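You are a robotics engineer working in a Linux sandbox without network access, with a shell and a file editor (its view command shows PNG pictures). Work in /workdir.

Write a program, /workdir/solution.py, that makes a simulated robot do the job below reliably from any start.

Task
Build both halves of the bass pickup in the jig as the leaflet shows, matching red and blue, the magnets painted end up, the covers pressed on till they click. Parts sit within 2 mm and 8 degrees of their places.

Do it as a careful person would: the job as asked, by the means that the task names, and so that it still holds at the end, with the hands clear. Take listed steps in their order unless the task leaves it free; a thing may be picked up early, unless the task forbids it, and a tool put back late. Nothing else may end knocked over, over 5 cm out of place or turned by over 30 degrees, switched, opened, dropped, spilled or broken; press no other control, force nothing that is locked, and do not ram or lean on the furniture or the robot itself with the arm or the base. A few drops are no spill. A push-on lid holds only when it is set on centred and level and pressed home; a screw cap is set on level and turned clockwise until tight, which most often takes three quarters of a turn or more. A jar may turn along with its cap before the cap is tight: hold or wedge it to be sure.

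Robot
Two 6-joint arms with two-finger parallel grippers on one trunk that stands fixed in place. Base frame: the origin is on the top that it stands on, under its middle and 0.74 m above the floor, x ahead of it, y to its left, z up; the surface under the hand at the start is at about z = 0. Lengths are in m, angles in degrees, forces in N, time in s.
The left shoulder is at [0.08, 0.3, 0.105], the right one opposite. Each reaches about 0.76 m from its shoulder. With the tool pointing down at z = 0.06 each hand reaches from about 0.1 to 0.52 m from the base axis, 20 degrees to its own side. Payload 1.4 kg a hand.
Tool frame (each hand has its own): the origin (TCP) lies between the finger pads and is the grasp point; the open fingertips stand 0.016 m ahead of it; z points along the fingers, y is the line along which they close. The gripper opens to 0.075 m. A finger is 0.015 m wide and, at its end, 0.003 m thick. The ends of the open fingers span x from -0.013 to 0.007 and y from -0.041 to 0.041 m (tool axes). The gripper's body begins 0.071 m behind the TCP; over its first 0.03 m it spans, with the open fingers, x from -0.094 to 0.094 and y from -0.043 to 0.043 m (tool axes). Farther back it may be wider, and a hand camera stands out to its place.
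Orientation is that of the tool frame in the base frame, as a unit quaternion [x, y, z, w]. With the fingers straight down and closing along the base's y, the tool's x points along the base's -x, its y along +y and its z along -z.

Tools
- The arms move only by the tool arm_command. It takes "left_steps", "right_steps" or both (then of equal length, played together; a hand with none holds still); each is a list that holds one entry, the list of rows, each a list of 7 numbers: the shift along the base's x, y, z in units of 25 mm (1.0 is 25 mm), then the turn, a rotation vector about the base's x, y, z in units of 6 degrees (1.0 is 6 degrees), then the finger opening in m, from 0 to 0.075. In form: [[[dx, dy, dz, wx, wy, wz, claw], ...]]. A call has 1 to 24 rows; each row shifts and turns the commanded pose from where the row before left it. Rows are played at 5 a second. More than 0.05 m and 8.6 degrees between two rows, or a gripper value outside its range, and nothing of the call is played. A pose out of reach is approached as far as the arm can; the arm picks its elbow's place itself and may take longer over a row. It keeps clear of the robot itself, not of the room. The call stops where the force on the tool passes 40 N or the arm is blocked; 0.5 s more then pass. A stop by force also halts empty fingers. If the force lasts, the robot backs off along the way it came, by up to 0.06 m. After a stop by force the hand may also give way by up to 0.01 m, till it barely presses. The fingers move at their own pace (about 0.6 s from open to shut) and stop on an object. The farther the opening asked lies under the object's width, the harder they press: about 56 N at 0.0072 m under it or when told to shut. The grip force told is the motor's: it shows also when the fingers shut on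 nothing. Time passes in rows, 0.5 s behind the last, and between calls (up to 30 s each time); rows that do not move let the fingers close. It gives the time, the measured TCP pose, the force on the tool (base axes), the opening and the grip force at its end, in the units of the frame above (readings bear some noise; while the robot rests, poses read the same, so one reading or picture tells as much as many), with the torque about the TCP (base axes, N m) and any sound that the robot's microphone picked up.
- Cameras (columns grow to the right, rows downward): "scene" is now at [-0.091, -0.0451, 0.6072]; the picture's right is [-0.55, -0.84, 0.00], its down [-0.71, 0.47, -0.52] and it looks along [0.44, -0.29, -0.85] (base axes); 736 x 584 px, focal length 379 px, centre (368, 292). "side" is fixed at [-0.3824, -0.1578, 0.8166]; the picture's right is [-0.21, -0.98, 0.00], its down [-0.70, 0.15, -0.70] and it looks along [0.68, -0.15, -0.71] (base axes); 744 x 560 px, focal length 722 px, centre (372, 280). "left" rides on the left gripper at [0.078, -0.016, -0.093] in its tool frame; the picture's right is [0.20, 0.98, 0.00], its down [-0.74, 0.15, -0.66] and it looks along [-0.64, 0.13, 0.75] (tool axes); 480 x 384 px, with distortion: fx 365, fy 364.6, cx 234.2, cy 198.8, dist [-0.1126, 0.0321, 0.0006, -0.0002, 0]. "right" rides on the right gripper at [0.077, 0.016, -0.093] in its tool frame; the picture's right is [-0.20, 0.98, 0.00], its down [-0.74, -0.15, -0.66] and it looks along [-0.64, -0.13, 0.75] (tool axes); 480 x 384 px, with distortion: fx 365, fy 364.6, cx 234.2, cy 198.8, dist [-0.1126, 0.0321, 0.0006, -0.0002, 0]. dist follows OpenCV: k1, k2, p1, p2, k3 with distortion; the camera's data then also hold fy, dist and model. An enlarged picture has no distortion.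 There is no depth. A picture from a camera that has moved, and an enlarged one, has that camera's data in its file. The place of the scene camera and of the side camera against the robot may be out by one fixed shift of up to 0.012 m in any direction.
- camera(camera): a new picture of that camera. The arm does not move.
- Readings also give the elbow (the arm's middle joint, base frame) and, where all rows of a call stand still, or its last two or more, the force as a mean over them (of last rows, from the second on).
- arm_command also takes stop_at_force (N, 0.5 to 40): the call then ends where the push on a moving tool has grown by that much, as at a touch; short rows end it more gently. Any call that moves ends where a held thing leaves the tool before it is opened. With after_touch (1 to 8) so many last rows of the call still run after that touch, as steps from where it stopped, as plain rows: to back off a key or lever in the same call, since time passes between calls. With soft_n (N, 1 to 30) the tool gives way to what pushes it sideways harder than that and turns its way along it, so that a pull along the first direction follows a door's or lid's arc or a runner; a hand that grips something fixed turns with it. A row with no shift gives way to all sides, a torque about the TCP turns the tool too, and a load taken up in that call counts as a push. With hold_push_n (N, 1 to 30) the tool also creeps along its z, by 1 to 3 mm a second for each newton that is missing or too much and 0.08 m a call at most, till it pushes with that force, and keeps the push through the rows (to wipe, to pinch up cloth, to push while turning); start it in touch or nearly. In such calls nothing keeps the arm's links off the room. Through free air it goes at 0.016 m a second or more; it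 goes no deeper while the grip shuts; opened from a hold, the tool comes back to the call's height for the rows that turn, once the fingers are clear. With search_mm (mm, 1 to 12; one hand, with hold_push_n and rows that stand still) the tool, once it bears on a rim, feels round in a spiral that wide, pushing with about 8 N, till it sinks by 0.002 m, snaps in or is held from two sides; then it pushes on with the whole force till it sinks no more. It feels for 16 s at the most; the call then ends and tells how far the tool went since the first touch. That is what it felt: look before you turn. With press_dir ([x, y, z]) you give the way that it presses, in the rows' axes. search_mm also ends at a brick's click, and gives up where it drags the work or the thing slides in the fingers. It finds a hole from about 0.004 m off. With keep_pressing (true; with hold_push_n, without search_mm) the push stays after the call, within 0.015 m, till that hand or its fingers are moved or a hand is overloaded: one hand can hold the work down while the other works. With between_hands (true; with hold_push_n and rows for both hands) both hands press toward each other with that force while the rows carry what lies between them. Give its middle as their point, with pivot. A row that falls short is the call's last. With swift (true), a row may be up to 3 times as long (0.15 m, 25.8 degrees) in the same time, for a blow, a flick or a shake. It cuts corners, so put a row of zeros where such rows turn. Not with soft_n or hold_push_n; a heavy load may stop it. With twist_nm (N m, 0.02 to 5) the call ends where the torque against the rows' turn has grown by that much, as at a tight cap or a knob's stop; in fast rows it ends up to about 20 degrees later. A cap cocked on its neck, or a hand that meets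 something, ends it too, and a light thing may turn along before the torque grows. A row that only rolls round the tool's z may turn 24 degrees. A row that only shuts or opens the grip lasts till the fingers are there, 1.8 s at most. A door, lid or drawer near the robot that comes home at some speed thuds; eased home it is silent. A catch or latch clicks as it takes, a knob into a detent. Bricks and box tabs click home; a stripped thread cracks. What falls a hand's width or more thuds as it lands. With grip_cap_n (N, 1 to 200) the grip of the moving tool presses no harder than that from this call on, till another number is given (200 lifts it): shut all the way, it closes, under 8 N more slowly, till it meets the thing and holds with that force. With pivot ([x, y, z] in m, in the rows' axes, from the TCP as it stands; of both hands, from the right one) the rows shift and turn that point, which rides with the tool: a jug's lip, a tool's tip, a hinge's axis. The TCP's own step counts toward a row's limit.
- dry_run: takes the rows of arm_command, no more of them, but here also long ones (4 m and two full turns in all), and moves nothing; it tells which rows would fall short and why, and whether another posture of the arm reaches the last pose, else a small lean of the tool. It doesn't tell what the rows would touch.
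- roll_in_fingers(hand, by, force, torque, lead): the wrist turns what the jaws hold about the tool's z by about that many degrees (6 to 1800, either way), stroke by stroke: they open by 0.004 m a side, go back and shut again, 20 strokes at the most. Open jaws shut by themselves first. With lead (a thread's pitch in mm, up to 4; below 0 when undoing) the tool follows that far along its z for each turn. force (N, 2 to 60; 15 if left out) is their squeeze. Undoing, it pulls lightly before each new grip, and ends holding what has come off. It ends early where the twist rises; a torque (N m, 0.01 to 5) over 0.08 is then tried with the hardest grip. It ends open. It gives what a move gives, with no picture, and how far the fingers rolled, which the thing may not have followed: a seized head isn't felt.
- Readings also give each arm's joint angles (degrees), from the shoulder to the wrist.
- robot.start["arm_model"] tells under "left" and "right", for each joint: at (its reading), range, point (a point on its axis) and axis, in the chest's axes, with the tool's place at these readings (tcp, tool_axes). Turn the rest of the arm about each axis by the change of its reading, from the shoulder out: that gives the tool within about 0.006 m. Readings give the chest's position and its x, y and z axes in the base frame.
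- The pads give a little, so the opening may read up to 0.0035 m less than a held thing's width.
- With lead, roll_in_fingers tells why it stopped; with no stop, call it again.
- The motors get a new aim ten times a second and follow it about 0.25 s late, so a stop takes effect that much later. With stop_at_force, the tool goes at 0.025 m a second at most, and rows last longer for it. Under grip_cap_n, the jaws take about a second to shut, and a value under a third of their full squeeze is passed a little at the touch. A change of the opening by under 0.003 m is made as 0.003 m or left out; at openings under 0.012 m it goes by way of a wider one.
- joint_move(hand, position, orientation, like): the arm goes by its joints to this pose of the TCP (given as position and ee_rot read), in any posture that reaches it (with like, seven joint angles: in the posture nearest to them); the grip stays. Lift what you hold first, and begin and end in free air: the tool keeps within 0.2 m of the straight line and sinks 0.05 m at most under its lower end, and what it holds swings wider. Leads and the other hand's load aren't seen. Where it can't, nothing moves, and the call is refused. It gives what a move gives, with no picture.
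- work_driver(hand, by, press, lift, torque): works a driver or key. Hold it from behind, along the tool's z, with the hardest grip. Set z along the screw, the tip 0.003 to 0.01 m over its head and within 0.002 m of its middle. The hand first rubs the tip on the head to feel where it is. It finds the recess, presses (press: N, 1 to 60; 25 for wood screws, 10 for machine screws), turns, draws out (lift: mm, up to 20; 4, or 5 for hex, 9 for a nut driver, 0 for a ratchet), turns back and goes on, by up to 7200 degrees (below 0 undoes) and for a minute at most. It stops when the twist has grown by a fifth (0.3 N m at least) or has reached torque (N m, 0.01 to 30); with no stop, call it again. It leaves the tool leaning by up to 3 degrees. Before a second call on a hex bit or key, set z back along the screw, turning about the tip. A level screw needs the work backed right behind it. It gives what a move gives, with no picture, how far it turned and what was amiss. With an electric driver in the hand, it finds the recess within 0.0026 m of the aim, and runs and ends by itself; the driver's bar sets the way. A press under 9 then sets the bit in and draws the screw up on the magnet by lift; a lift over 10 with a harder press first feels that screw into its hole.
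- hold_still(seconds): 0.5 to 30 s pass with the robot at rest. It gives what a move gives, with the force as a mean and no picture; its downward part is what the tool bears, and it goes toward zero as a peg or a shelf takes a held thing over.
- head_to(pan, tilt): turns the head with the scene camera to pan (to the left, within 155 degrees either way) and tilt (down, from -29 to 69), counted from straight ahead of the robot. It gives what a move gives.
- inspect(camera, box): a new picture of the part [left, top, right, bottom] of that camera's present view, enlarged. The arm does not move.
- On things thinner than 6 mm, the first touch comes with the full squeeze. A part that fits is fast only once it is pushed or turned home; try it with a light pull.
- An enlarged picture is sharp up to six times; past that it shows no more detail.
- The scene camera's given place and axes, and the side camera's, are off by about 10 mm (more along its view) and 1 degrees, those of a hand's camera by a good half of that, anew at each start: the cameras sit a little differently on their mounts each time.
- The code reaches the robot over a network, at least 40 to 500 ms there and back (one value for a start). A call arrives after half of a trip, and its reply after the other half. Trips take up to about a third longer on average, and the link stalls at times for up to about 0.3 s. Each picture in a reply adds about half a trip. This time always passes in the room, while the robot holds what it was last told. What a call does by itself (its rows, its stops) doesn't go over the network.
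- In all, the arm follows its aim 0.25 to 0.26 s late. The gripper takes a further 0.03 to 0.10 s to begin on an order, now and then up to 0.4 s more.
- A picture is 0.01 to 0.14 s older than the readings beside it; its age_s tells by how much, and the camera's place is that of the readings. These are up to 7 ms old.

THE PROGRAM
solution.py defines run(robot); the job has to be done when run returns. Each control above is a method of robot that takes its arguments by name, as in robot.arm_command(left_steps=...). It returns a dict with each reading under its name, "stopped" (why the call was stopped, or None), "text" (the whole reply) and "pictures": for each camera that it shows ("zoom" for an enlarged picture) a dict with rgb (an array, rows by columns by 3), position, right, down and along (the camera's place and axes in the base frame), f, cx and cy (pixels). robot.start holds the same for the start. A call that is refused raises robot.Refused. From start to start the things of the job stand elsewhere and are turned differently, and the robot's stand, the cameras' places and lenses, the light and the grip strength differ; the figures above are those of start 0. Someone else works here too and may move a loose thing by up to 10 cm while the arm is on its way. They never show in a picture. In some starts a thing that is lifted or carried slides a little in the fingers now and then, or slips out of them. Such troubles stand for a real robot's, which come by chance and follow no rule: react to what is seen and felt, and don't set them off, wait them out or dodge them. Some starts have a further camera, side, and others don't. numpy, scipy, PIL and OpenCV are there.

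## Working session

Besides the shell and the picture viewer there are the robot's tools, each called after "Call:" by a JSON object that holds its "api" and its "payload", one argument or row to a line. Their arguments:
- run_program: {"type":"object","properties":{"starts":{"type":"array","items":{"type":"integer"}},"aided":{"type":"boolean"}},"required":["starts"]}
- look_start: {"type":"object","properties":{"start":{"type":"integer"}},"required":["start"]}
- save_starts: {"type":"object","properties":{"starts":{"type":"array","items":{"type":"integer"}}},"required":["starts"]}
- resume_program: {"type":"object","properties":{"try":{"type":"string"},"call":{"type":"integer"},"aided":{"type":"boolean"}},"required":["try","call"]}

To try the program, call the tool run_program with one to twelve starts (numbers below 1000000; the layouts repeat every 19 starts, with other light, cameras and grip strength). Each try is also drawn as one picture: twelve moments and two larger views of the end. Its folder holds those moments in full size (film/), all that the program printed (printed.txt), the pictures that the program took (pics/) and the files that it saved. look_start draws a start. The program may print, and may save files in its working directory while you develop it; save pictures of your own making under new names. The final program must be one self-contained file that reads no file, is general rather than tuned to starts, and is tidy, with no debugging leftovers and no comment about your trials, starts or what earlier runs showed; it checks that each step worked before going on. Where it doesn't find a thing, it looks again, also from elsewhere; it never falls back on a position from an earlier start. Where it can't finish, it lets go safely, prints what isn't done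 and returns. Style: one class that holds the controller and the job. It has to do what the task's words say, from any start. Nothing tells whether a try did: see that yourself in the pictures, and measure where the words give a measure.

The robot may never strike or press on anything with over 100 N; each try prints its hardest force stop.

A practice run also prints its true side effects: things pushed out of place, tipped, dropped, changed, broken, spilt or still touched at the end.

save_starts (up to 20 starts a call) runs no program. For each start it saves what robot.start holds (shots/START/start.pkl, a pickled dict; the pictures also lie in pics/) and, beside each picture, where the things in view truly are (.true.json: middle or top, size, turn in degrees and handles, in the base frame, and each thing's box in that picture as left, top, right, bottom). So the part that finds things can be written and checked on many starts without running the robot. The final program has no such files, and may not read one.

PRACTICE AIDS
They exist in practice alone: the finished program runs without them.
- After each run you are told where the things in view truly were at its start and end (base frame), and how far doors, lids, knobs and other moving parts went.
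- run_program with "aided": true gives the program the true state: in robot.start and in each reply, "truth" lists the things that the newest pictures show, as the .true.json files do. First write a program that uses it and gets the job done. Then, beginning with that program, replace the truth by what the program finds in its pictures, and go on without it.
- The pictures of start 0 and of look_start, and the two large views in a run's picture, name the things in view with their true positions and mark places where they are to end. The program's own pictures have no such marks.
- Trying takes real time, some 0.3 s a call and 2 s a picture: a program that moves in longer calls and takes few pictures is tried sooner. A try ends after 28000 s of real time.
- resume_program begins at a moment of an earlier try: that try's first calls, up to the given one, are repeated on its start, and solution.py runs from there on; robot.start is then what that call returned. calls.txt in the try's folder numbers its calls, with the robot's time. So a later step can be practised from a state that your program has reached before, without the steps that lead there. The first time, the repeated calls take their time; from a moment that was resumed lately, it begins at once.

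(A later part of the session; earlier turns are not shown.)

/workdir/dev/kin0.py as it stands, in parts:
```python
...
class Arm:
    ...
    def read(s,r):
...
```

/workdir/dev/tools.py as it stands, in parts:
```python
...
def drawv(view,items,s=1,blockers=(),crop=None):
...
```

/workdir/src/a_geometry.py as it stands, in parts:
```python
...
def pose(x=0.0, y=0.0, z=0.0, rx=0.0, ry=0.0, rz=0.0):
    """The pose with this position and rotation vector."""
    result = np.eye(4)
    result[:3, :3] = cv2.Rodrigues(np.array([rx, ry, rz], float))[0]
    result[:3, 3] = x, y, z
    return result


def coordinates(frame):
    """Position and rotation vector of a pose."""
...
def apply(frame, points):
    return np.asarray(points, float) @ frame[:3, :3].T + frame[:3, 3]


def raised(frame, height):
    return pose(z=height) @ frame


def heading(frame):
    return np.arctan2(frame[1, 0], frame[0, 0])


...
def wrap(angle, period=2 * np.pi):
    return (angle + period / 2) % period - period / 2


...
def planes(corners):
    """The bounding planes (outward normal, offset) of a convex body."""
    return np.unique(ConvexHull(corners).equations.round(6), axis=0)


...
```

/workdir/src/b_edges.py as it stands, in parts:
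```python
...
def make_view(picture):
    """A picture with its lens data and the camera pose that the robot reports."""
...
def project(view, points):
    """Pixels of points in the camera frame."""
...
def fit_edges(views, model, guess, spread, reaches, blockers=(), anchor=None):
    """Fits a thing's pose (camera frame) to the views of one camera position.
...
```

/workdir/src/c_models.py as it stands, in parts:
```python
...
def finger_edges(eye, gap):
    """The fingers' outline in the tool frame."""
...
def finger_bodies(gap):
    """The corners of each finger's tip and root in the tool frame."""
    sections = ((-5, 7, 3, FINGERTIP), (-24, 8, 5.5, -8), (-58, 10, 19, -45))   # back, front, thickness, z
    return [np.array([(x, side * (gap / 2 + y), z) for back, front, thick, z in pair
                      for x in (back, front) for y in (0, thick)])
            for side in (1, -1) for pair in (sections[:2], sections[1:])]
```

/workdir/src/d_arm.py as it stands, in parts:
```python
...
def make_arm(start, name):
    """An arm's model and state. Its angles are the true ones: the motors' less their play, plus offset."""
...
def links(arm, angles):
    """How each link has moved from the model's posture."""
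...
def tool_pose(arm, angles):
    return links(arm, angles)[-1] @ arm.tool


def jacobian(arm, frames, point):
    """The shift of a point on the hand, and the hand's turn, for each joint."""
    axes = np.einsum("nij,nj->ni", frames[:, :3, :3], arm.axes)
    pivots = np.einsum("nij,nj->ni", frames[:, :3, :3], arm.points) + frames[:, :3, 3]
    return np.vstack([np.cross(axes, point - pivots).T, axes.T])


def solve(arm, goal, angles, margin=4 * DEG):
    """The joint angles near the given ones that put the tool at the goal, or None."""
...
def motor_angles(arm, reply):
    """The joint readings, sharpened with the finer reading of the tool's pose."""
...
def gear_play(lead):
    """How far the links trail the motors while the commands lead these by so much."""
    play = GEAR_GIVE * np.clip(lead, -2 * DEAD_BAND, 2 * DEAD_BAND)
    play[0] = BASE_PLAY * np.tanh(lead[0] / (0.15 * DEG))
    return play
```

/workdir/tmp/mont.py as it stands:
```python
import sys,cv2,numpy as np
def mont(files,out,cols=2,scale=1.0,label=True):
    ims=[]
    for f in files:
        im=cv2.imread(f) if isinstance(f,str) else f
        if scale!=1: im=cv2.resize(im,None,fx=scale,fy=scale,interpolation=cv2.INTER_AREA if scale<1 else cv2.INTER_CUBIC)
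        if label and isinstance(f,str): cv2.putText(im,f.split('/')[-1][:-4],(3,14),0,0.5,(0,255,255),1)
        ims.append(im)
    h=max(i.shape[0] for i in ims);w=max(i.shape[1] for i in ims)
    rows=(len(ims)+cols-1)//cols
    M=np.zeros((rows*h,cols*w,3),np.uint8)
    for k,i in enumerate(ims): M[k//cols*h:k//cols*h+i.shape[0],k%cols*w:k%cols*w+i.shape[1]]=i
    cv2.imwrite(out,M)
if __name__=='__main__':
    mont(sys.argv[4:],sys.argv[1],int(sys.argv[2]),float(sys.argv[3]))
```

View /workdir/tmp/a.png

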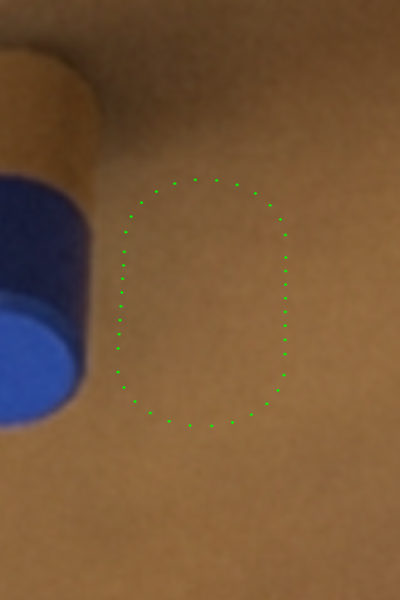

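```bash
cd /workdir && mkdir -p exp && cat > exp/e1.py <<'E'

import pickle, time
np.set_printoptions(precision=2,suppress=True,linewidth=200)
U=np.array([1,1,1,1/DEG,1/DEG,1/DEG])
DOWN=pose(ry=np.pi)
class Exp:
    def __init__(self, robot):
        self.robot = robot
        self.arms = [make_arm(robot.start, name) for name in ("left", "right")]
        self.shots=[]; self.moves=[]; self.truth=robot.start['truth']; self.t=0
    def log(self,*a): print('%.0f'%self.t,*a)
    def take_reading(self, reply):
        self.t=reply['t']
        for arm in self.arms:
            if arm.name+'_position' not in reply: continue
            motors = motor_angles(arm, reply); arm.motors=motors
            arm.angles = motors - gear_play(arm.command - motors) + arm.offset
            arm.gap = reply[arm.name + "_finger_gap"] * 1000
            arm.force = np.array(reply.get(arm.name + "_mean force", reply[arm.name + "_contact_force"]))
            arm.grip=reply[arm.name+'_gripper_force']
        self.reply=reply
        return reply
    def play(self, arm, commands, **options):
        rows, reached = [], []
        before, frame = arm.command, tool_pose(arm, arm.command)
        waiting = list(commands)
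        while waiting:
            goal = tool_pose(arm, waiting[0])
            shift, turn = goal[:3, 3] - frame[:3, 3], coordinates(goal @ inv(frame))[3:]
            if norm(shift) > 49 or norm(turn) > 8.4 * DEG:
                waiting.insert(0, (before + waiting[0]) / 2)
                continue
            rows.append(np.r_[shift / 25, turn / (6 * DEG), arm.opening / 1000].tolist())
            before, frame = waiting.pop(0), goal
            reached.append(before)
        for first in range(0, len(rows), 24):
            reply = self.robot.arm_command(**{arm.name + "_steps": [rows[first:first + 24]]}, **options)
            arm.command = reached[first:first + 24][-1]
            self.take_reading(reply)
            if reply["stopped"]: self.log('STOPPED',reply['stopped'])
        return reply
    def move(self, arm, path, speed=0.8, learn=True):
        path = np.array([arm.angles, *path])
        frames = [tool_pose(arm, angles) for angles in path]
        steps = [coordinates(inv(a) @ b) for a, b in zip(frames, frames[1:])]
        rows = np.cumsum([0] + [max(norm(s[:3]) / 45, norm(s[3:]) / (7.5 * DEG), 1e-6) for s in steps])
        count = int(np.ceil(rows[-1] / speed * np.pi / 2))
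        held, way, commands = path[0].copy(), np.zeros(6), []
        for share in (1 - np.cos(np.linspace(0, np.pi, count + 1)[1:])) / 2:
            angles = np.array([np.interp(share * rows[-1], rows, joint) for joint in path.T])
            moving = np.abs(angles - held) > 0.02 * DEG
            way[moving], held[moving] = np.sign(angles - held)[moving], angles[moving]
            lag = np.where(way > 0, arm.lag[1], arm.lag[-1]) * np.abs(way)
            commands.append(np.where(way != 0, held - arm.offset + lag, arm.command))
        c0=arm.command.copy()
        reply = self.play(arm, commands + [commands[-1], commands[-1] - lag / 2])
        self.moves.append(dict(q0=path[0]-arm.offset,c0=c0,goal=held-arm.offset,peak=commands[-1],c1=arm.command,q1=arm.angles-arm.offset,m1=arm.motors,way=way,count=count,learn=learn,t=self.t,force=arm.force))
        if learn:
            for sign, lags in arm.lag.items():
                trailed = sign * np.clip(sign * (commands[-1] - arm.angles + arm.offset), 0.3 * DEAD_BAND, 2 * DEAD_BAND)
                lags += 0.6 * (trailed - lags) * (way == sign)
        return reply
    def tool(self,arm): return tool_pose(arm,arm.angles)
    def straight(self,arm,goal,speed=.5,learn=True):
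        a=self.tool(arm);d=coordinates(inv(a)@goal);n=int(norm(d*LEVER)/15)+1;q=arm.angles;path=[]
        for s in np.linspace(0,1,n+1)[1:]:
            q=solve(arm,a@pose(*d*s),q,2*DEG);path.append(q)
        return self.move(arm,path,speed,learn)
    def goto(self,arm,goal):
        q=solve(arm,goal,arm.angles);return self.move(arm,np.linspace(arm.angles,q,12)[1:])
    def grip(self,arm,opening,**k):
        arm.opening=opening;return self.play(arm,[arm.command]*2,**k)
    def look(self,arm,point=None,span=None,tag=''):
        cam=self.tool(arm)@arm.mount
        if point is None: r=self.robot.camera(camera=arm.name);p=r['pictures'][arm.name]
        else:
            lens=make_view(self.robot.start['pictures'][arm.name]);c=apply(inv(cam),point);half=np.minimum(lens.size/lens.size[0]*span/2*lens.focal[0]/c[2],lens.size/2)
            mid=np.clip(project(lens,c),half,lens.size-half)
            r=self.robot.inspect(camera=arm.name,box=[int(round(x)) for x in (*(mid-half),*(mid+half))]);p=r['pictures']['zoom']
        v=make_view(p);v.pose=cam
        self.shots.append(dict(tag=tag,pic=p,cam=cam,q=arm.angles.copy(),motors=arm.motors,qc=arm.command.copy(),gap=arm.gap,mount=arm.mount,truth=r.get('truth'),t=self.t,fits={}))
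        self.seen=r.get('truth')
        return v
    def tr(self,name,p):
        L=self.seen['things'] if isinstance(self.seen,dict) else self.seen
        L=[t for t in L if name in t['name']]
        if not L: return None
        t=min(L,key=lambda t:norm(np.array(t['centre'][:2])*1000-p[:2]));return [round(x*1000) for x in t['centre']],t['yaw'],t['tilt'],t['foot_top_z']
    def fingers(self,arm): return [planes(apply(inv(arm.mount),b)) for b in finger_bodies(arm.gap)]
    def calibrate(self,arm):
        def res(x):
            J=pose(x[6],x[7],0,rz=x[8])
            return np.concatenate([x[:6]/(np.array([.5,.7,.7,1.5,1.5,2])*DEG)]+[coordinates(inv(J)@tool_pose(arm,q+x[:6])@arm.mount@T)/[.7,.7,.7,.004,.004,.004] for q,T in arm.sightings])
        r=least_squares(res,np.r_[arm.offset,self.jig[:2,3],heading(self.jig)],x_scale='jac')
        arm.angles=arm.angles+r.x[:6]-arm.offset;arm.offset=r.x[:6];self.jig=pose(r.x[6],r.x[7],0,rz=r.x[8])
        self.log('cal',arm.offset/DEG,r.x[6:8],r.x[8]/DEG,np.abs(r.fun[6:]).max())
    def fit(self,v,kind,col,T,spread,reaches,bl,multi=0,key=None,anchor=None):
        A=inv(v.pose)@T;m=lambda e:EDGES[kind](e,col);sp=np.array(spread)/U
        if kind=='magnet': sp[5]=1e-3
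        o=(-multi,0,multi) if multi else (0,)
        f=max((fit_edges([v],m,A@pose(x,y),sp,reaches,bl,A) for x in o for y in o),key=lambda f:f.count)
        f.world=v.pose@f.pose;self.shots[-1]['fits'][key or kind]=(kind,col,f.pose,f.share,bl);return f
    def setup(self,arm):
        self.jig=pose(284,81,0,rz=-np.pi/2)
        for i,(yaw,gap) in enumerate(((0,75),(-80,40))):
            arm.opening=gap
            self.goto(arm,pose(284,81,110,rz=yaw*DEG)@DOWN);v=self.look(arm,tag='jig')
            if i==0:
                A=inv(arm.mount);f=max((fit_edges([v],lambda e:finger_edges(e,arm.gap),pose(x,y)@A,[5,5,5,.007,.007,.007],(5,3,2,1),anchor=A) for x in(-5,0,5) for y in(-5,0,5)),key=lambda f:f.count)
                arm.mount=inv(f.pose);v.pose=self.tool(arm)@arm.mount;self.log('fingers',f.share,coordinates(A@arm.mount)*U)
            f=self.fit(v,'jig',None,self.jig,[20,20,10,4,4,6],(8,5,3,2,1),self.fingers(arm),10);self.log('jig',f.share,coordinates(f.world)*U)
            arm.sightings.append((arm.angles-arm.offset,f.pose));self.calibrate(arm)
    def pick(self,arm,name,xy,yaw):
        kind=name.split()[1];col=name.split()[0]
        L=self.truth['things'] if isinstance(self.truth,dict) else self.truth
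        t=min((t for t in L if t['name']==name),key=lambda t:norm(np.array(t['centre'][:2])*1000-xy))
        y=yaw*DEG if kind=='magnet' else yaw*DEG+wrap((t['yaw']-yaw)*DEG,np.pi)
        T=pose(t['centre'][0]*1000,t['centre'][1]*1000,t['foot_top_z'][0]*1000,rz=y)
        tip=dict(plate=2.5,coil=7,magnet=11,cover=4)[kind]
        G=pose(1,0,tip+16)@DOWN
        arm.opening=30 if kind=='magnet' else 55
        self.goto(arm,raised(T@G,50));v=self.look(arm,tag='far')
        f=self.fit(v,kind,col,T,[10,10,2,.7,.7,5],(3,2,1,.7),self.fingers(arm),4);self.log(name,'far',f.share,coordinates(inv(T)@f.world)*U)
        T=pose(*f.world[:3,3],rz=heading(f.world));zoom=45 if kind=='magnet' else 95
        for h in (12,0,0):
            self.straight(arm,raised(T@G,h),.4);v=self.look(arm,apply(T,(0,0,8)),zoom,'near')
            f=self.fit(v,kind,col,T,[5,5,2,.7,.7,3],(3,2,1,.5),self.fingers(arm));T=f.world if kind!='magnet' else pose(*f.world[:3,3],rz=y)
            e=coordinates(inv(raised(T@G,h))@self.tool(arm))*U;self.log(' near',h,round(f.share,2),coordinates(f.world)*U,'err',e)
            if h==0 and norm(e[:3])<1.2: break
        self.grip(arm,0,grip_cap_n=30);self.log('grip',arm.gap,arm.grip,arm.force)
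        v=self.look(arm,apply(T,(0,0,8)),zoom,'gripped')
        f=self.fit(v,kind,col,T,[2,2,1,.7,.7,3],(2,1,.5),self.fingers(arm));H=arm.mount@f.pose;self.log(' gripped',round(f.share,2),coordinates(G@H)*U)
        self.straight(arm,raised(self.tool(arm),60),.5)
        return kind,col,H,G
    def place(self,arm,part,R,rk,rc,seat,depth,yaw,offs=((0,0),),search=False):
        kind,col,H,G=part
        def target(R):
            S=R@seat
            return S@pose(rz=yaw*DEG-heading(S)) if kind=='magnet' else S@pose(rz=np.pi*(abs(wrap(heading(S)-yaw*DEG))>np.pi/2))
        zoom=dict(magnet=70,plate=130,coil=100,cover=110)[kind]
        def measure(tag,first=False):
            nonlocal H,R
            v=self.look(arm,apply(target(R),(0,0,depth+5)),zoom if not first else 130,tag);fb=self.fingers(arm)
            f=self.fit(v,kind,col,self.tool(arm)@H,[1,.5,1,.5,1,1],(1.5,.7,.4),fb,key='held');H=arm.mount@f.pose
            a,b,h=SIZES[kind];body=planes(apply(f.pose,box(a,b,0,h)))
            g=self.fit(v,rk,rc,R,[4,4,2,.5,.5,2],(3,2,1,.5) if first else (2,1,.5),fb+[body],3 if first else 0,key='recv');R=g.world
            e=coordinates(inv(target(R))@self.tool(arm)@H)*U
            self.log(' ',tag,'%.2f %.2f'%(f.share,g.share),'H',coordinates(G@H)*U,'e',e,'F',arm.force,self.tr(kind,target(R)[:3,3]) if tag!='hover' else '')
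            return e
        self.goto(arm,raised(target(R),depth+22)@inv(H));measure('above',True)
        for off in offs:
            entry=lambda:target(R)@pose(*off,depth)
            for k in range(3):
                self.straight(arm,entry()@pose(z=2.5)@inv(H),.3);e=measure('hover')
                if abs(e[2]-depth-2.5)<1.2 and np.abs(e[3:]).max()<.8: break
            for k in range(7):
                P=self.tool(arm)@H;J=jacobian(arm,links(arm,arm.angles),P[:3,3])
                miss=np.r_[entry()[:3,3]-P[:3,3],coordinates(entry()@inv(P))[5]]
                js=[1,3,4,5][:3 if kind=='magnet' else 4];A=J[[0,1,2,5][:len(js)]][:,js];d=np.linalg.solve(A,miss[:len(js)])
                eff=np.abs(d)*norm(A*np.array([1,1,1,30])[:len(js),None],axis=0);self.log('   eff',eff*np.sign(d))
                if eff[1:].max()<.2 or k==6: break
                dq=np.zeros(6);dq[js[1:]]=(d*(eff>.15))[1:]
                self.move(arm,[arm.angles+dq]);measure('hover')
            dq=np.zeros(6);dq[1]=d[0]-3.5/J[2,1]
            self.move(arm,[arm.angles+dq],.06,learn=False);e=measure('drop')
            if search and e[2]>depth-1:
                r=self.play(arm,[arm.command]*2,hold_push_n=6,search_mm=3);self.log(r['text']);e=measure('searched')
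                self.resync=True
        dq=np.zeros(6)
        self.straight(arm,target(R)@pose(z=-3 if kind!='magnet' else 5)@inv(H),.15,learn=False);e=measure('down');self.log(self.reply['text'])
        self.grip(arm,2*SIZES[kind][1]+10)
        self.straight(arm,raised(self.tool(arm),35),.3)
        v=self.look(arm,apply(target(R),(0,0,depth)),110,'after')
        f=self.fit(v,kind,col,target(R),[3,3,2,1,1,2],(2,1,.5),self.fingers(arm));self.log(' after',f.share,coordinates(inv(target(R))@f.world)*U,self.tr(kind,target(R)[:3,3]))
        return pose(*f.world[:3,3],rz=heading(f.world))
    def main(self):
        arm=self.arms[0];self.setup(arm)
        p=self.pick(arm,'base plate',(430,-2),0)
        P=self.place(arm,p,self.jig,'jig',None,pose(*NESTS['red'],20),3.8,-90)
        p=self.pick(arm,'red coil',(116,55),-173)
        C=self.place(arm,p,P,'plate',None,pose(z=3),5,-90)
        p=self.pick(arm,'red magnet',(422,94),-30)
        self.place(arm,p,C,'coil','red',pose(HOLES[3]),14,-90,offs=((0,0),(0,.5),(0,1),(0,1.6),(.7,0),(-.7,0),(0,0)))
def run(robot):
    e=Exp(robot)
    try: e.main()
    except Exception:
        import traceback;print(traceback.format_exc())
    pickle.dump((e.shots,e.moves,e.arms),open('shots.pkl','wb'));print(' '*3000)
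E
cat src/[a-d]_*.py exp/e1.py > solution.py && python -c "import solution"
```

```text
(no output)
```

Call:
{"api": "run_program", "payload": {
  "starts": [15],
  "aided": true
}}

```text
start 15: the program ran to its end; ended at 10 s after 4 calls; force stops 0; side effects: none; picture: runs/008_start15/film.png
truly, at the start (base frame, m): base plate middle [0.43, -0.002, 0.004], turned 179.0 degrees; red coil middle [0.116, 0.055, 0.007], turned -173.0 degrees; red magnet middle [0.339, 0.431, 0.009], turned 79.0 degrees; red magnet middle [0.315, 0.345, 0.009], turned 68.0 degrees; red magnet middle [0.171, 0.275, 0.009], turned 54.0 degrees; red magnet middle [0.422, 0.094, 0.009], turned -175.0 degrees; base plate middle [0.366, -0.229, 0.004], turned -54.0 degrees; blue coil middle [0.116, -0.13, 0.007], turned 60.0 degrees; blue magnet middle [0.358, 0.029, 0.009], turned 124.0 degrees; blue magnet middle [0.164, -0.09, 0.009], turned -49.0 degrees; blue magnet middle [0.249, -0.177, 0.015], turned -95.0 degrees; blue magnet middle [0.175, -0.126, 0.009], turned 157.0 degrees; pickup cover middle [0.33, 0.231, 0.006], turned -65.0 degrees; pickup cover middle [0.424, -0.081, 0.006], turned 135.0 degrees; magnet holder middle [0.242, 0.295, 0.006], turned -90.0 degrees; magnet holder middle [0.25, -0.16, 0.006], turned -95.0 degrees
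truly, at the end (base frame, m): base plate middle [0.43, -0.002, 0.004], turned 179.0 degrees; red coil middle [0.116, 0.055, 0.007], turned -173.0 degrees; red magnet middle [0.339, 0.431, 0.009], turned 79.0 degrees; red magnet middle [0.315, 0.345, 0.009], turned 68.0 degrees; red magnet middle [0.171, 0.275, 0.009], turned 54.0 degrees; red magnet middle [0.422, 0.094, 0.009], turned -175.0 degrees; base plate middle [0.366, -0.229, 0.004], turned -54.0 degrees; blue coil middle [0.116, -0.13, 0.007], turned 60.0 degrees; blue magnet middle [0.358, 0.029, 0.009], turned 124.0 degrees; blue magnet middle [0.164, -0.09, 0.009], turned -49.0 degrees; blue magnet middle [0.249, -0.177, 0.015], turned -95.0 degrees; blue magnet middle [0.175, -0.126, 0.009], turned 157.0 degrees; pickup cover middle [0.33, 0.231, 0.006], turned -65.0 degrees; pickup cover middle [0.424, -0.081, 0.006], turned 135.0 degrees; magnet holder middle [0.25, -0.16, 0.006], turned -95.0 degrees; magnet holder middle [0.242, 0.295, 0.006], turned -90.0 degrees
```

```bash
cd /workdir && cat runs/008_start15/printed.txt | cut -c1-220 | grep -v '^ *$'
```

```text
3 fingers 0.905982905982906 [ 3.74 -4.36  5.46  0.17  0.17 -0.38]
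3 jig 0.9947089947089947 [277.55  77.4   -0.04  -1.51  -0.23 -92.38]
3 cal [-0.   -0.08 -0.05  0.18  1.33  0.03] [281.15  82.67] -92.37402327649929 0.11895140168471473
9 jig 1.0 [284.61  81.75   0.63  -0.03  -0.21 -92.28]
9 cal [-0.    0.13 -0.25  0.25  1.3   2.52] [282.21  80.57] -89.82898548379502 0.845137026651638
Traceback (most recent call last):
  File "solution.py", line 587, in run
    try: e.main()
         ~~~~~~^^
  File "solution.py", line 579, in main
    p=self.pick(arm,'base plate',(430,-2),0)
  File "solution.py", line 523, in pick
    self.goto(arm,raised(T@G,50));v=self.look(arm,tag='far')
    ~~~~~~~~~^^^^^^^^^^^^^^^^^^^^
  File "solution.py", line 471, in goto
    q=solve(arm,goal,arm.angles);return self.move(arm,np.linspace(arm.angles,q,12)[1:])
                                                      ~~~~~~~~~~~^^^^^^^^^^^^^^^^^
TypeError: unsupported operand type(s) for -: 'NoneType' and 'float'
```

```bash
cd /workdir && sed -i 's/def pick(self,arm,name,xy,yaw):/def pick(self,arm,name,xy,yaw,tilt=0):/; s/G=pose(1,0,tip+16)@DOWN/G=pose(0,0,tip+6*np.sin(tilt*DEG),ry=-tilt*DEG)@pose(1,0,16)@DOWN/; s/(430,-2),0)/(430,-2),0,12)/' exp/e1.py && cat src/[a-d]_*.py exp/e1.py > solution.py && python -c "import solution"
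```

```text
(no output)
```

Call:
{"api": "run_program", "payload": {
  "starts": [15],
  "aided": true
}}

```text
start 15: the program ran to its end; ended at 129 s after 89 calls; force stops 0; side effects: pu red3 is still touched; picture: runs/009_start15/film.png
truly, at the start (base frame, m): base plate middle [0.43, -0.002, 0.004], turned 179.0 degrees; red coil middle [0.116, 0.055, 0.007], turned -173.0 degrees; red magnet middle [0.339, 0.431, 0.009], turned 79.0 degrees; red magnet middle [0.315, 0.345, 0.009], turned 68.0 degrees; red magnet middle [0.171, 0.275, 0.009], turned 54.0 degrees; red magnet middle [0.422, 0.094, 0.009], turned -175.0 degrees; base plate middle [0.366, -0.229, 0.004], turned -54.0 degrees; blue coil middle [0.116, -0.13, 0.007], turned 60.0 degrees; blue magnet middle [0.358, 0.029, 0.009], turned 124.0 degrees; blue magnet middle [0.164, -0.09, 0.009], turned -49.0 degrees; blue magnet middle [0.249, -0.177, 0.015], turned -95.0 degrees; blue magnet middle [0.175, -0.126, 0.009], turned 157.0 degrees; pickup cover middle [0.33, 0.231, 0.006], turned -65.0 degrees; pickup cover middle [0.424, -0.081, 0.006], turned 135.0 degrees; magnet holder middle [0.242, 0.295, 0.006], turned -90.0 degrees; magnet holder middle [0.25, -0.16, 0.006], turned -95.0 degrees
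truly, at the end (base frame, m): base plate middle [0.286, 0.128, 0.022], turned 90.0 degrees; red coil middle [0.116, 0.055, 0.007], turned -173.0 degrees; red magnet middle [0.339, 0.431, 0.009], turned 79.0 degrees; red magnet middle [0.315, 0.345, 0.009], turned 68.0 degrees; red magnet middle [0.171, 0.275, 0.009], turned 54.0 degrees; red magnet middle [0.422, 0.096, 0.01], turned -166.0 degrees; base plate middle [0.366, -0.229, 0.004], turned -54.0 degrees; blue coil middle [0.116, -0.13, 0.007], turned 60.0 degrees; blue magnet middle [0.358, 0.029, 0.009], turned 124.0 degrees; blue magnet middle [0.164, -0.09, 0.009], turned -49.0 degrees; blue magnet middle [0.249, -0.177, 0.015], turned -95.0 degrees; blue magnet middle [0.175, -0.126, 0.009], turned 157.0 degrees; pickup cover middle [0.33, 0.231, 0.006], turned -65.0 degrees; pickup cover middle [0.424, -0.081, 0.006], turned 135.0 degrees; pickup leaflet middle [0.599, -0.02, 0.133], turned -94.0 degrees; magnet holder middle [0.25, -0.16, 0.006], turned -95.0 degrees
```

```bash
cd /workdir && cat runs/009_start15/printed.txt | cut -c1-260 | grep -v '^ *$' | tr -s ' '
```

```text
3 fingers 0.9145299145299145 [ 3.73 -4.37 5.48 0.16 0.18 -0.38]
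3 jig 0.9920844327176781 [278.04 77.6 -0.04 -1.58 -0.25 -92.18]
3 cal [ 0. -0.09 -0.06 0.19 1.4 0.02] [281.75 83.17] -92.17774359067212 0.1250691667928236
9 jig 0.988929889298893 [284.22 82.3 0.65 0. -0.08 -92.34]
9 cal [-0. 0.08 -0.19 0.2 1.35 1.82] [282.64 81.36] -90.46187720609913 0.617671219108118
15 base plate far 0.9389312977099237 [ 2.98 0.79 2.57 -0.07 -0.85 0.22]
18 near 12 0.95 [431.83 -1.37 3.01 -0.14 -0.22 -0.76] err [-0.28 -0.1 -0.62 0.01 0.55 -0.07]
20 near 0 0.97 [432.12 -1.25 2.92 -0.12 -0.49 -0.75] err [ 3.57 2.14 2.15 -0.28 0.99 0.02]
22 near 0 0.94 [432.12 -1.13 2.96 -0.15 -0.43 -0.66] err [ 1.85 0.24 2.3 -0.14 0.29 0.09]
25 grip 29.4 31.3 [ 0.27 -0.2 -0.19]
25 gripped 0.95 [ 0.87 -0.17 2.8 -0.13 -0.03 -0. ]
34 above 0.91 0.96 H [ 1.33 -0.09 2.34 -0.28 -0.44 0.06] e [ 1.55 2.23 28.94 0.13 -0.97 -0.16] F [ 0.9 0. -0.7] ([288, 127, 51], 90.0, 1, [0.046, 0.056])
37 hover 0.89 0.91 H [ 1.18 -0.11 2.49 -0.13 -0.25 -0.05] e [-1.17 -0.06 4.24 -0.22 0.63 0.03] F [ 0.2 -0.3 0.1] 
39 hover 0.94 0.88 H [ 1.47 -0.04 2.3 0.24 -0.32 0. ] e [ 0.07 -0.09 5.58 0.41 -0.03 0.03] F [ 0.9 -0.6 0. ] 
39 eff [ 1.88 -0.56 0.11 -0.03]
40 hover 0.91 0.87 H [ 1.61 0.01 2.22 0.37 -0.33 -0.01] e [ 0.74 0.71 5.45 0.72 -0.19 0.02] F [ 1.1 -1.1 -0.3] 
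40 eff [ 1.71 0.53 0.15 -0.03]
42 hover 0.96 0.85 H [ 1.57 0. 2.17 0.29 -0.43 -0.05] e [ 0.62 0.7 5.44 0.66 -0.28 -0.01] F [-0.3 0.6 -0.7] 
42 eff [1.7 0.43 0.08 0.01]
44 hover 0.91 0.87 H [ 1.58 -0.01 2.2 0.24 -0.39 -0.07] e [ 0.56 0.7 5.48 0.57 -0.25 -0.03] F [ 0.4 -0.2 -0.4] 
44 eff [1.74 0.36 0.05 0.03]
46 hover 0.92 0.86 H [ 1.57 0.03 2.21 0.41 -0.33 0.04] e [ 0.53 0.7 5.53 0.76 -0.2 0.08] F [ 0.4 -1.5 0.1] 
46 eff [ 1.8 0.4 -0.04 -0.07]
48 hover 0.90 0.87 H [ 1.53 -0.01 2.23 0.34 -0.33 0.02] e [ 0.46 0.66 5.55 0.69 -0.2 0.07] F [ 0.9 -1. -0.7] 
48 eff [ 1.81 0.32 -0.06 -0.06]
50 hover 0.93 0.88 H [ 1.56 0.02 2.23 0.4 -0.34 0.03] e [ 0.38 0.65 5.53 0.73 -0.21 0.08] F [ 0.6 0.3 -0.8] 
50 eff [ 1.79 0.27 -0.12 -0.07]
52 drop 0.83 0.86 H [ 1.3 -0.07 2.49 0.26 -0.14 0.01] e [-0.27 -0.4 1.23 -0.16 0.48 -0.01] F [ 0. 0.7 -0.2] ([286, 128, 23], 90.0, 1, [0.019, 0.027])
54 down 0.83 0.84 H [ 1.3 -0.09 2.52 0.18 -0.06 -0.02] e [-0.28 -0.24 0.1 -0.15 0.51 -0.01] F [-0.9 -0.1 6. ] ([286, 128, 22], 90.0, 1, [0.018, 0.026])
54 t: 54.5
left_position: [0.2877, 0.1298, 0.0355]
left_ee_rot: [0.716, 0.69, -0.081, 0.073]
left_contact_force: [-0.9, -0.1, 6.0]
left_ft_torque: [0.09, -0.02, 0.01]
left_finger_gap: 0.0294
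left_gripper_force: 31.1
left_joint angles: [37.7, 5.1, 0.0, 118.8, 49.1, 79.6, -53.8]
left_elbow: [0.0941, 0.2729, 0.3682]
right_position: [0.3993, -0.293, 0.1223]
right_ee_rot: [0.004, 1.0, 0.008, -0.004]
right_contact_force: [1.0, -0.1, 0.6]
right_ft_torque: [-0.01, 0.02, -0.01]
right_finger_gap: 0.0749
right_gripper_force: 0.1
right_joint angles: [0.6, 25.5, 0.0, 74.0, 81.0, 89.0, 1.0]
right_elbow: [0.1942, -0.2988, 0.3431]
left joints allow a turn about the tool's z of: [60.0, -180.0]
chest position: [0.0, 0.0001, 0.105]
chest axes: [[1.0, 0.0, 0.0001], [0.0, 1.0, 0.0], [-0.0001, 0.0, 1.0]]
head pan, tilt: [4.1, 59.6]
59 after 0.9064748201438849 [ 0.11 1.49 -0.09 0.34 -0.23 0.02] ([286, 128, 22], 90.0, 0, [0.018, 0.026])
65 red coil far 1.0 [-2.62 4.2 3.8 0.52 0.03 -0.33]
66 near 12 1.0 [ 118.09 54.23 4.56 -0.02 0.45 -173.28] err [ -0.09 -0.98 -10.54 0.56 0.04 0.02]
68 near 0 1.0 [ 118.27 52.04 4.86 0.05 -0.18 -173.39] err [ -0. -1.1 -22.38 0.52 0.03 0.02]
69 near 0 1.0 [ 118.31 52. 4.93 0.09 -0.34 -173.4 ] err [ 0.08 -1.18 -22.2 0.67 0.02 0. ]
73 grip 0.0 14.3 [-0.41 -0.33 0.89]
73 gripped 1.0 [ -0.2 2.53 -20.67 0.95 -0.06 -0. ]
82 above 0.08 0.84 H [ -1.19 3.21 -20.82 0.79 -0.27 -0.56] e [ 1.53 1.43 39.62 -1.13 -0.29 -0.01] F [-0.4 0.3 -0.5] ([116, 55, 7], -173.0, 0, [0.0, 0.014])
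84 hover 0.31 0.79 H [ 0.6 3.54 -24.45 0.54 -0.68 -0.1 ] e [ 0.68 -3.44 22.95 -0.78 -0.32 0.6 ] F [0.8 0.1 0.3] 
86 hover 0.38 0.78 H [ 1.93 4.22 -24.04 0.59 -1.16 0.55] e [ 0.5 -2.84 20.63 -0.82 0.12 0.84] F [-0.6 -0.4 0.1] 
88 hover 0.39 0.69 H [ 2.16 3.33 -22.94 0.43 -1.89 1.39] e [-1.07 -2.67 21.35 -0.81 0.36 0.77] F [0.1 0.9 0.8] 
88 eff [16.08 -5.98 0.73 -0.7 ]
90 hover 0.08 0.95 H [ 1.12 2.2 -23.48 0.75 -2.07 1.54] e [-10.72 -9.97 25.15 -1.62 1.27 -0.58] F [ 1. 0.2 -0.1] 
90 eff [ 17.37 -19.26 -0.52 0.53]
92 hover 0.10 0.97 H [ 1.01 2.04 -23.13 0.79 -2.01 1.76] e [-13.5 -11.52 28.9 -1.82 0.94 -0.05] F [ 0.7 -0.7 -0.6] 
92 eff [ 20.44 -22.64 -1.53 0. ]
94 hover 0.09 0.93 H [ 0.64 1.87 -22.74 0.8 -2.67 2.84] e [-12.28 -12.54 28.74 -2.05 -0.28 1.03] F [ 0. 0. -0.8] 
94 eff [ 20.61 -21.87 -0.39 -0.99]
96 hover 0.11 0.94 H [ -0.56 1.63 -22.66 0.85 -2.64 3.22] e [-13.32 -11.86 28.87 -2.1 -0.32 0.34] F [ 0.1 0.7 -1.1] 
96 eff [ 20.49 -22.49 -1.27 -0.37]
98 hover 0.09 0.96 H [ -1.14 1.78 -22.32 0.79 -2.39 3.66] e [-12.52 -11.67 28.83 -2.34 -0.47 0.18] F [-0.3 0.2 0.4] 
98 eff [ 20.71 -21.92 -0.69 -0.21]
100 hover 0.11 0.94 H [ -2.47 1.71 -21.49 0.73 -1.84 4.22] e [-13.6 -11.59 29.66 -2.48 0.03 0.59] F [-0.4 0.8 -0.1] 
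100 eff [ 21.19 -22.39 -1.74 -0.64]
106 drop 0.07 0.86 H [ -2.77 1.43 -21.74 0.79 -2.06 4.25] e [-18.16 -16.44 7.67 -6.29 3.36 0.68] F [0. 0.2 1.2] ([116, 55, 7], -173.0, 0, [0.0, 0.014])
110 down 0.31 0.57 H [ -2.78 2.39 -23.51 0.53 -2.91 4.11] e [-2.35 -0.76 8.8 -1.07 -0.01 0.06] F [ 0.6 -0.2 -0.2] ([116, 55, 7], -173.0, 0, [0.0, 0.014])
110 t: 110.0
left_position: [0.282, 0.1198, 0.0736]
left_ee_rot: [0.746, 0.666, 0.006, -0.024]
left_contact_force: [0.6, -0.2, -0.2]
left_ft_torque: [-0.01, 0.0, 0.0]
left_finger_gap: 0.0
left_gripper_force: 13.8
left_joint angles: [46.3, 12.3, 0.0, 103.2, 67.2, 90.7, -50.2]
left_elbow: [0.1129, 0.2451, 0.3628]
right_position: [0.3993, -0.293, 0.1223]
right_ee_rot: [0.004, 1.0, 0.008, -0.004]
right_contact_force: [0.9, -1.0, -1.9]
right_ft_torque: [0.01, -0.04, 0.03]
right_finger_gap: 0.0749
right_gripper_force: 0.1
right_joint angles: [0.5, 25.5, 0.0, 74.0, 81.0, 89.0, 1.0]
right_elbow: [0.1942, -0.2988, 0.3431]
left joints allow a turn about the tool's z of: [60.0, -180.0]
chest position: [0.0, 0.0001, 0.105]
chest axes: [[1.0, 0.0, 0.0], [0.0, 1.0, 0.0], [0.0, 0.0, 1.0]]
head pan, tilt: [4.1, 59.6]
114 after 0.32051282051282054 [-4.69 -0.54 11.96 0.23 0.24 -0.23] ([116, 55, 7], -173.0, 0, [0.0, 0.014])
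119 red magnet far 1.0 [ 1.39 3.22 -4.69 0.34 -0.39 -0. ]
122 near 12 0.88 [424.57 95.29 -1.54 0.25 -0.36 -30. ] err [ 7.16 -0.09 -2.58 -0.16 2.27 0.11]
124 near 0 0.62 [425.94 94.61 -3.84 -0.1 -0.26 -30. ] err [ 6.36 -0.7 -12.34 -0.07 1.61 -0.13]
126 near 0 0.72 [425.85 93.89 -4.17 -0.05 -0.12 -30. ] err [ 4.64 1. -12.2 0.07 1.1 -0.08]
129 grip 6.4 46.6 [ 0.41 -0.42 0.09]
129 gripped 0.67 [ 5.23 0.66 -12.1 0.07 -1.06 0.01]
Traceback (most recent call last):
 File "solution.py", line 587, in run
 try: e.main()
 ~~~~~~^^
 File "solution.py", line 583, in main
 p=self.pick(arm,'red magnet',(422,94),-30)
 File "solution.py", line 534, in pick
 self.straight(arm,raised(self.tool(arm),60),.5)
 ~~~~~~~~~~~~~^^^^^^^^^^^^^^^^^^^^^^^^^^^^^^^^^^
 File "solution.py", line 469, in straight
 return self.move(arm,path,speed,learn)
 ~~~~~~~~~^^^^^^^^^^^^^^^^^^^^^^
 File "solution.py", line 444, in move
 path = np.array([arm.angles, *path])
ValueError: setting an array element with a sequence. The requested array has an inhomogeneous shape after 1 dimensions. The detected shape was (5,) + inhomogeneous part.
```

```bash
cd /workdir && sed -n 33,42p runs/009_start15/calls.txt | cut -c1-250; cat > tmp/t.py <<'E'
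exec(open('/workdir/dev/tools.py').read())
S,M,A=pickle.load(open('runs/009_start15/shots.pkl','rb'))
for m in M:
    if m['t']<86 or m['t']>110: print('%.0f'%m['t'],m['count'],'want',(m['goal']-m['q0'])/DEG,'miss',(m['q1']-m['goal'])/DEG,'lag',(m['peak']-m['q1'])/DEG)
ims=[]
for s in S:
    if s['tag'] in('gripped','above','drop','after') and (s['t']<75 or s['t']>115):
        v=make_view(s['pic']);v.rgb=s['pic']['rgb']
        ims.append(drawv(v,[(f[2],(lambda f:lambda e:EDGES[f[0]](e,f[1]))(f)) for f in s['fits'].values()],1.25,list(s['fits'].values())[0][4]))
mont(ims,'tmp/a.png',3)
E
python tmp/t.py | tr -s ' '
```

```text
33 50.0 s arm_command
34 50.3 s inspect
35 52.5 s arm_command
36 52.9 s inspect
37 54.5 s arm_command
38 54.8 s inspect
39 56.4 s arm_command
40 58.6 s arm_command
41 58.9 s inspect
42 64.6 s arm_command
3 11 want [38.63 -8.86 15.46 -6.81 0.92 38.1 ] miss [-0.03 0.38 0.19 0.09 -0.04 -0.11] lag [ 0.65 -1.78 1.01 -1.09 1.09 1.11]
9 21 want [ 9.34 0.58 -1.27 0. -1.33 -70.6 ] miss [-0.03 0.22 0.25 0.12 -0.01 0.11] lag [ 0.67 1.18 -1.45 -0.71 -1.04 -1.11]
15 21 want [ -9.76 31.98 -42.71 0.56 7.37 66.69] miss [-0.09 -0.35 -0.03 0.21 0.17 -0.1 ] lag [-0.53 1.62 -1.32 0.79 0.9 1.16]
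18 4 want [-0.2 0.01 8.71 -8.56 -0.19 0.02] miss [-0.02 -0.02 -0.2 0.4 -0.32 0.12] lag [-0.54 1.5 1.29 -1.45 -0.72 1. ]
20 2 want [ 0.13 -0.55 3.86 -3.73 0.37 0. ] miss [-0.08 -0.08 0.81 0.02 -0.21 -0. ] lag [ 0.74 -1.55 0.4 -1.31 1.18 0.44]
22 1 want [ 0.12 -0.16 -0.36 -0.43 0.4 0. ] miss [ 0.02 0.14 0.33 -0.1 -0.1 0.1 ] lag [ 0.69 -1.72 -1.67 -1.2 1.2 0.34]
28 5 want [ 0. 1.53 -16.45 14.92 0. 0. ] miss [-0.01 0.24 -0.97 0.63 -0. -0.12] lag [ 0.36 1.26 -0.56 0.25 0.62 0.47]
34 24 want [ -1.02 -47.09 73.27 -23.72 -16.92 -89.46] miss [-0.03 -0.36 -0.27 0.02 0.05 -0.07] lag [-0.52 -1.3 1. -1.26 -0.9 -1. ]
37 3 want [ 0.45 1.47 3.78 -4.64 0.77 0.53] miss [-0.09 0.62 -0.13 0.12 0.07 0.09] lag [ 0.78 0.73 1.02 -1.38 1.08 0.97]
39 1 want [-0.06 -0.53 0.09 -0.11 -0.38 -0.05] miss [ 0.15 -0.08 0.18 -0.25 0.02 -0.05] lag [-0.68 -1.37 0.79 -1.08 -0.9 -0.98]
40 1 want [ 0. 0. 0. -0.12 0. 0. ] miss [-0.03 -0.08 0.04 -0.06 0.05 -0. ] lag [-0.38 -0.57 0.26 -1.12 -0.51 -0.46]
42 1 want [0. 0. 0. 0.12 0. 0. ] miss [-0. 0.02 -0.01 -0.18 0.01 -0.01] lag [-0.38 -0.59 0.27 0.71 -0.52 -0.45]
44 1 want [0. 0. 0. 0.09 0. 0. ] miss [ 0.02 -0. 0. -0.09 -0.01 0.01] lag [-0.4 -0.59 0.27 0.73 -0.51 -0.46]
46 1 want [0. 0. 0. 0.08 0. 0. ] miss [ 0. 0.02 -0.04 -0.04 0. 0. ] lag [-0.4 -0.61 0.31 0.73 -0.51 -0.47]
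48 1 want [0. 0. 0. 0.09 0. 0. ] miss [-0.03 -0.03 0.04 -0.13 0.01 -0.01] lag [-0.37 -0.58 0.27 0.84 -0.52 -0.45]
50 1 want [0. 0. 0. 0.07 0. 0. ] miss [-0.01 0.01 0.01 -0.07 0. -0. ] lag [-0.36 -0.59 0.26 0.86 -0.53 -0.45]
52 4 want [0. 1.12 0. 0. 0. 0. ] miss [-0.02 -0.14 0.03 -0.13 -0.11 -0.01] lag [-0.34 1.12 0.23 0.6 -0.42 -0.44]
54 1 want [-0.19 0.04 0.98 -1.42 -0.3 -0.15] miss [ 0.19 -0.02 -0.69 1.28 0.31 0.1 ] lag [-0.81 1. 1.55 -2.42 -1.2 -1.09]
59 5 want [ 0. -2.14 -5.97 8.11 0. 0. ] miss [-0.14 -0.18 0.58 -0.4 -0.09 -0.05] lag [-0.35 -1.22 -1.53 1.23 -0.64 -0.53]
65 22 want [ 49.64 -6.21 6.49 6.9 9.05 -33.59] miss [ 0.03 0. -0.26 0.26 0.14 0.06] lag [ 0.72 -1.3 1.12 0.81 0.97 -1.06]
66 4 want [-0.68 3.08 5.4 -8.48 -0.14 -1.05] miss [ 0.22 -0.94 -1.78 3.58 -0.01 0.24] lag [-0.84 1.92 2.8 -4.72 -0.89 -1.27]
68 2 want [-0.04 1.56 3.92 -6.05 0. 0. ] miss [ 0.04 -1.61 -3.91 5.63 0.04 -0.1 ] lag [-0.79 3.15 5.76 -7.29 -0.47 -0.65]
69 2 want [ 0. 1.62 3.82 -5.97 0. 0. ] miss [-0.01 -1.61 -3.81 5.98 0.01 -0.01] lag [-0.4 3.9 5.99 -7.84 -0.48 -0.65]
76 5 want [ 0. -2.66 -11.4 14.06 0. 0. ] miss [-0.49 0.43 -5.79 5.34 0.03 -0.34] lag [ 0.19 -1.72 4.49 -4.43 -0.36 -0.21]
82 22 want [-43.17 13.52 -5.32 -8.03 -0.51 39.7 ] miss [-0.02 0.71 -3.8 3.92 -0.38 0.17] lag [-0.75 1.89 3.06 -5.87 -0.51 0.83]
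84 4 want [ 0.59 -0.2 7.63 -8.09 0.97 0.61] miss [ 0.27 -1.09 -3.22 4.65 -0.39 0.05] lag [ 0.46 -0.47 5.53 -6.62 1.42 0.85]
114 5 want [ 0. -1. -6.81 7.81 0. 0. ] miss [-0.1 0.45 -4.39 4.49 -0. -0.12] lag [ 0.29 -1.35 3.88 -3.94 0.6 0.41]
119 17 want [-16.4 34.65 -41.22 3.07 -1.92 48.19] miss [ 0.2 0.86 -4.67 4.59 0.37 0.05] lag [-0.95 1.33 4.25 -4.19 -1.15 0.88]
122 5 want [ -0.6 -0.89 14.42 -14.32 -0.39 -0.45] miss [ 0.18 0.72 -2.13 3.68 0.18 0.07] lag [-1.05 0.95 4.53 -5.68 -1.19 -1.31]
124 2 want [-0.08 -0.5 3.75 -5.53 -0.18 0.03] miss [ 0.09 0.4 -2.69 3.9 0.08 0.22] lag [-1.06 -1.57 5.09 -5.9 -1.2 0.68]
126 2 want [-0.1 0.1 2.34 -4.04 -0.08 -0.23] miss [-0.07 -0.14 -2.25 3.49 -0.06 0.01] lag [-0.95 1.38 4.65 -5.49 -1.11 -1.29]
```

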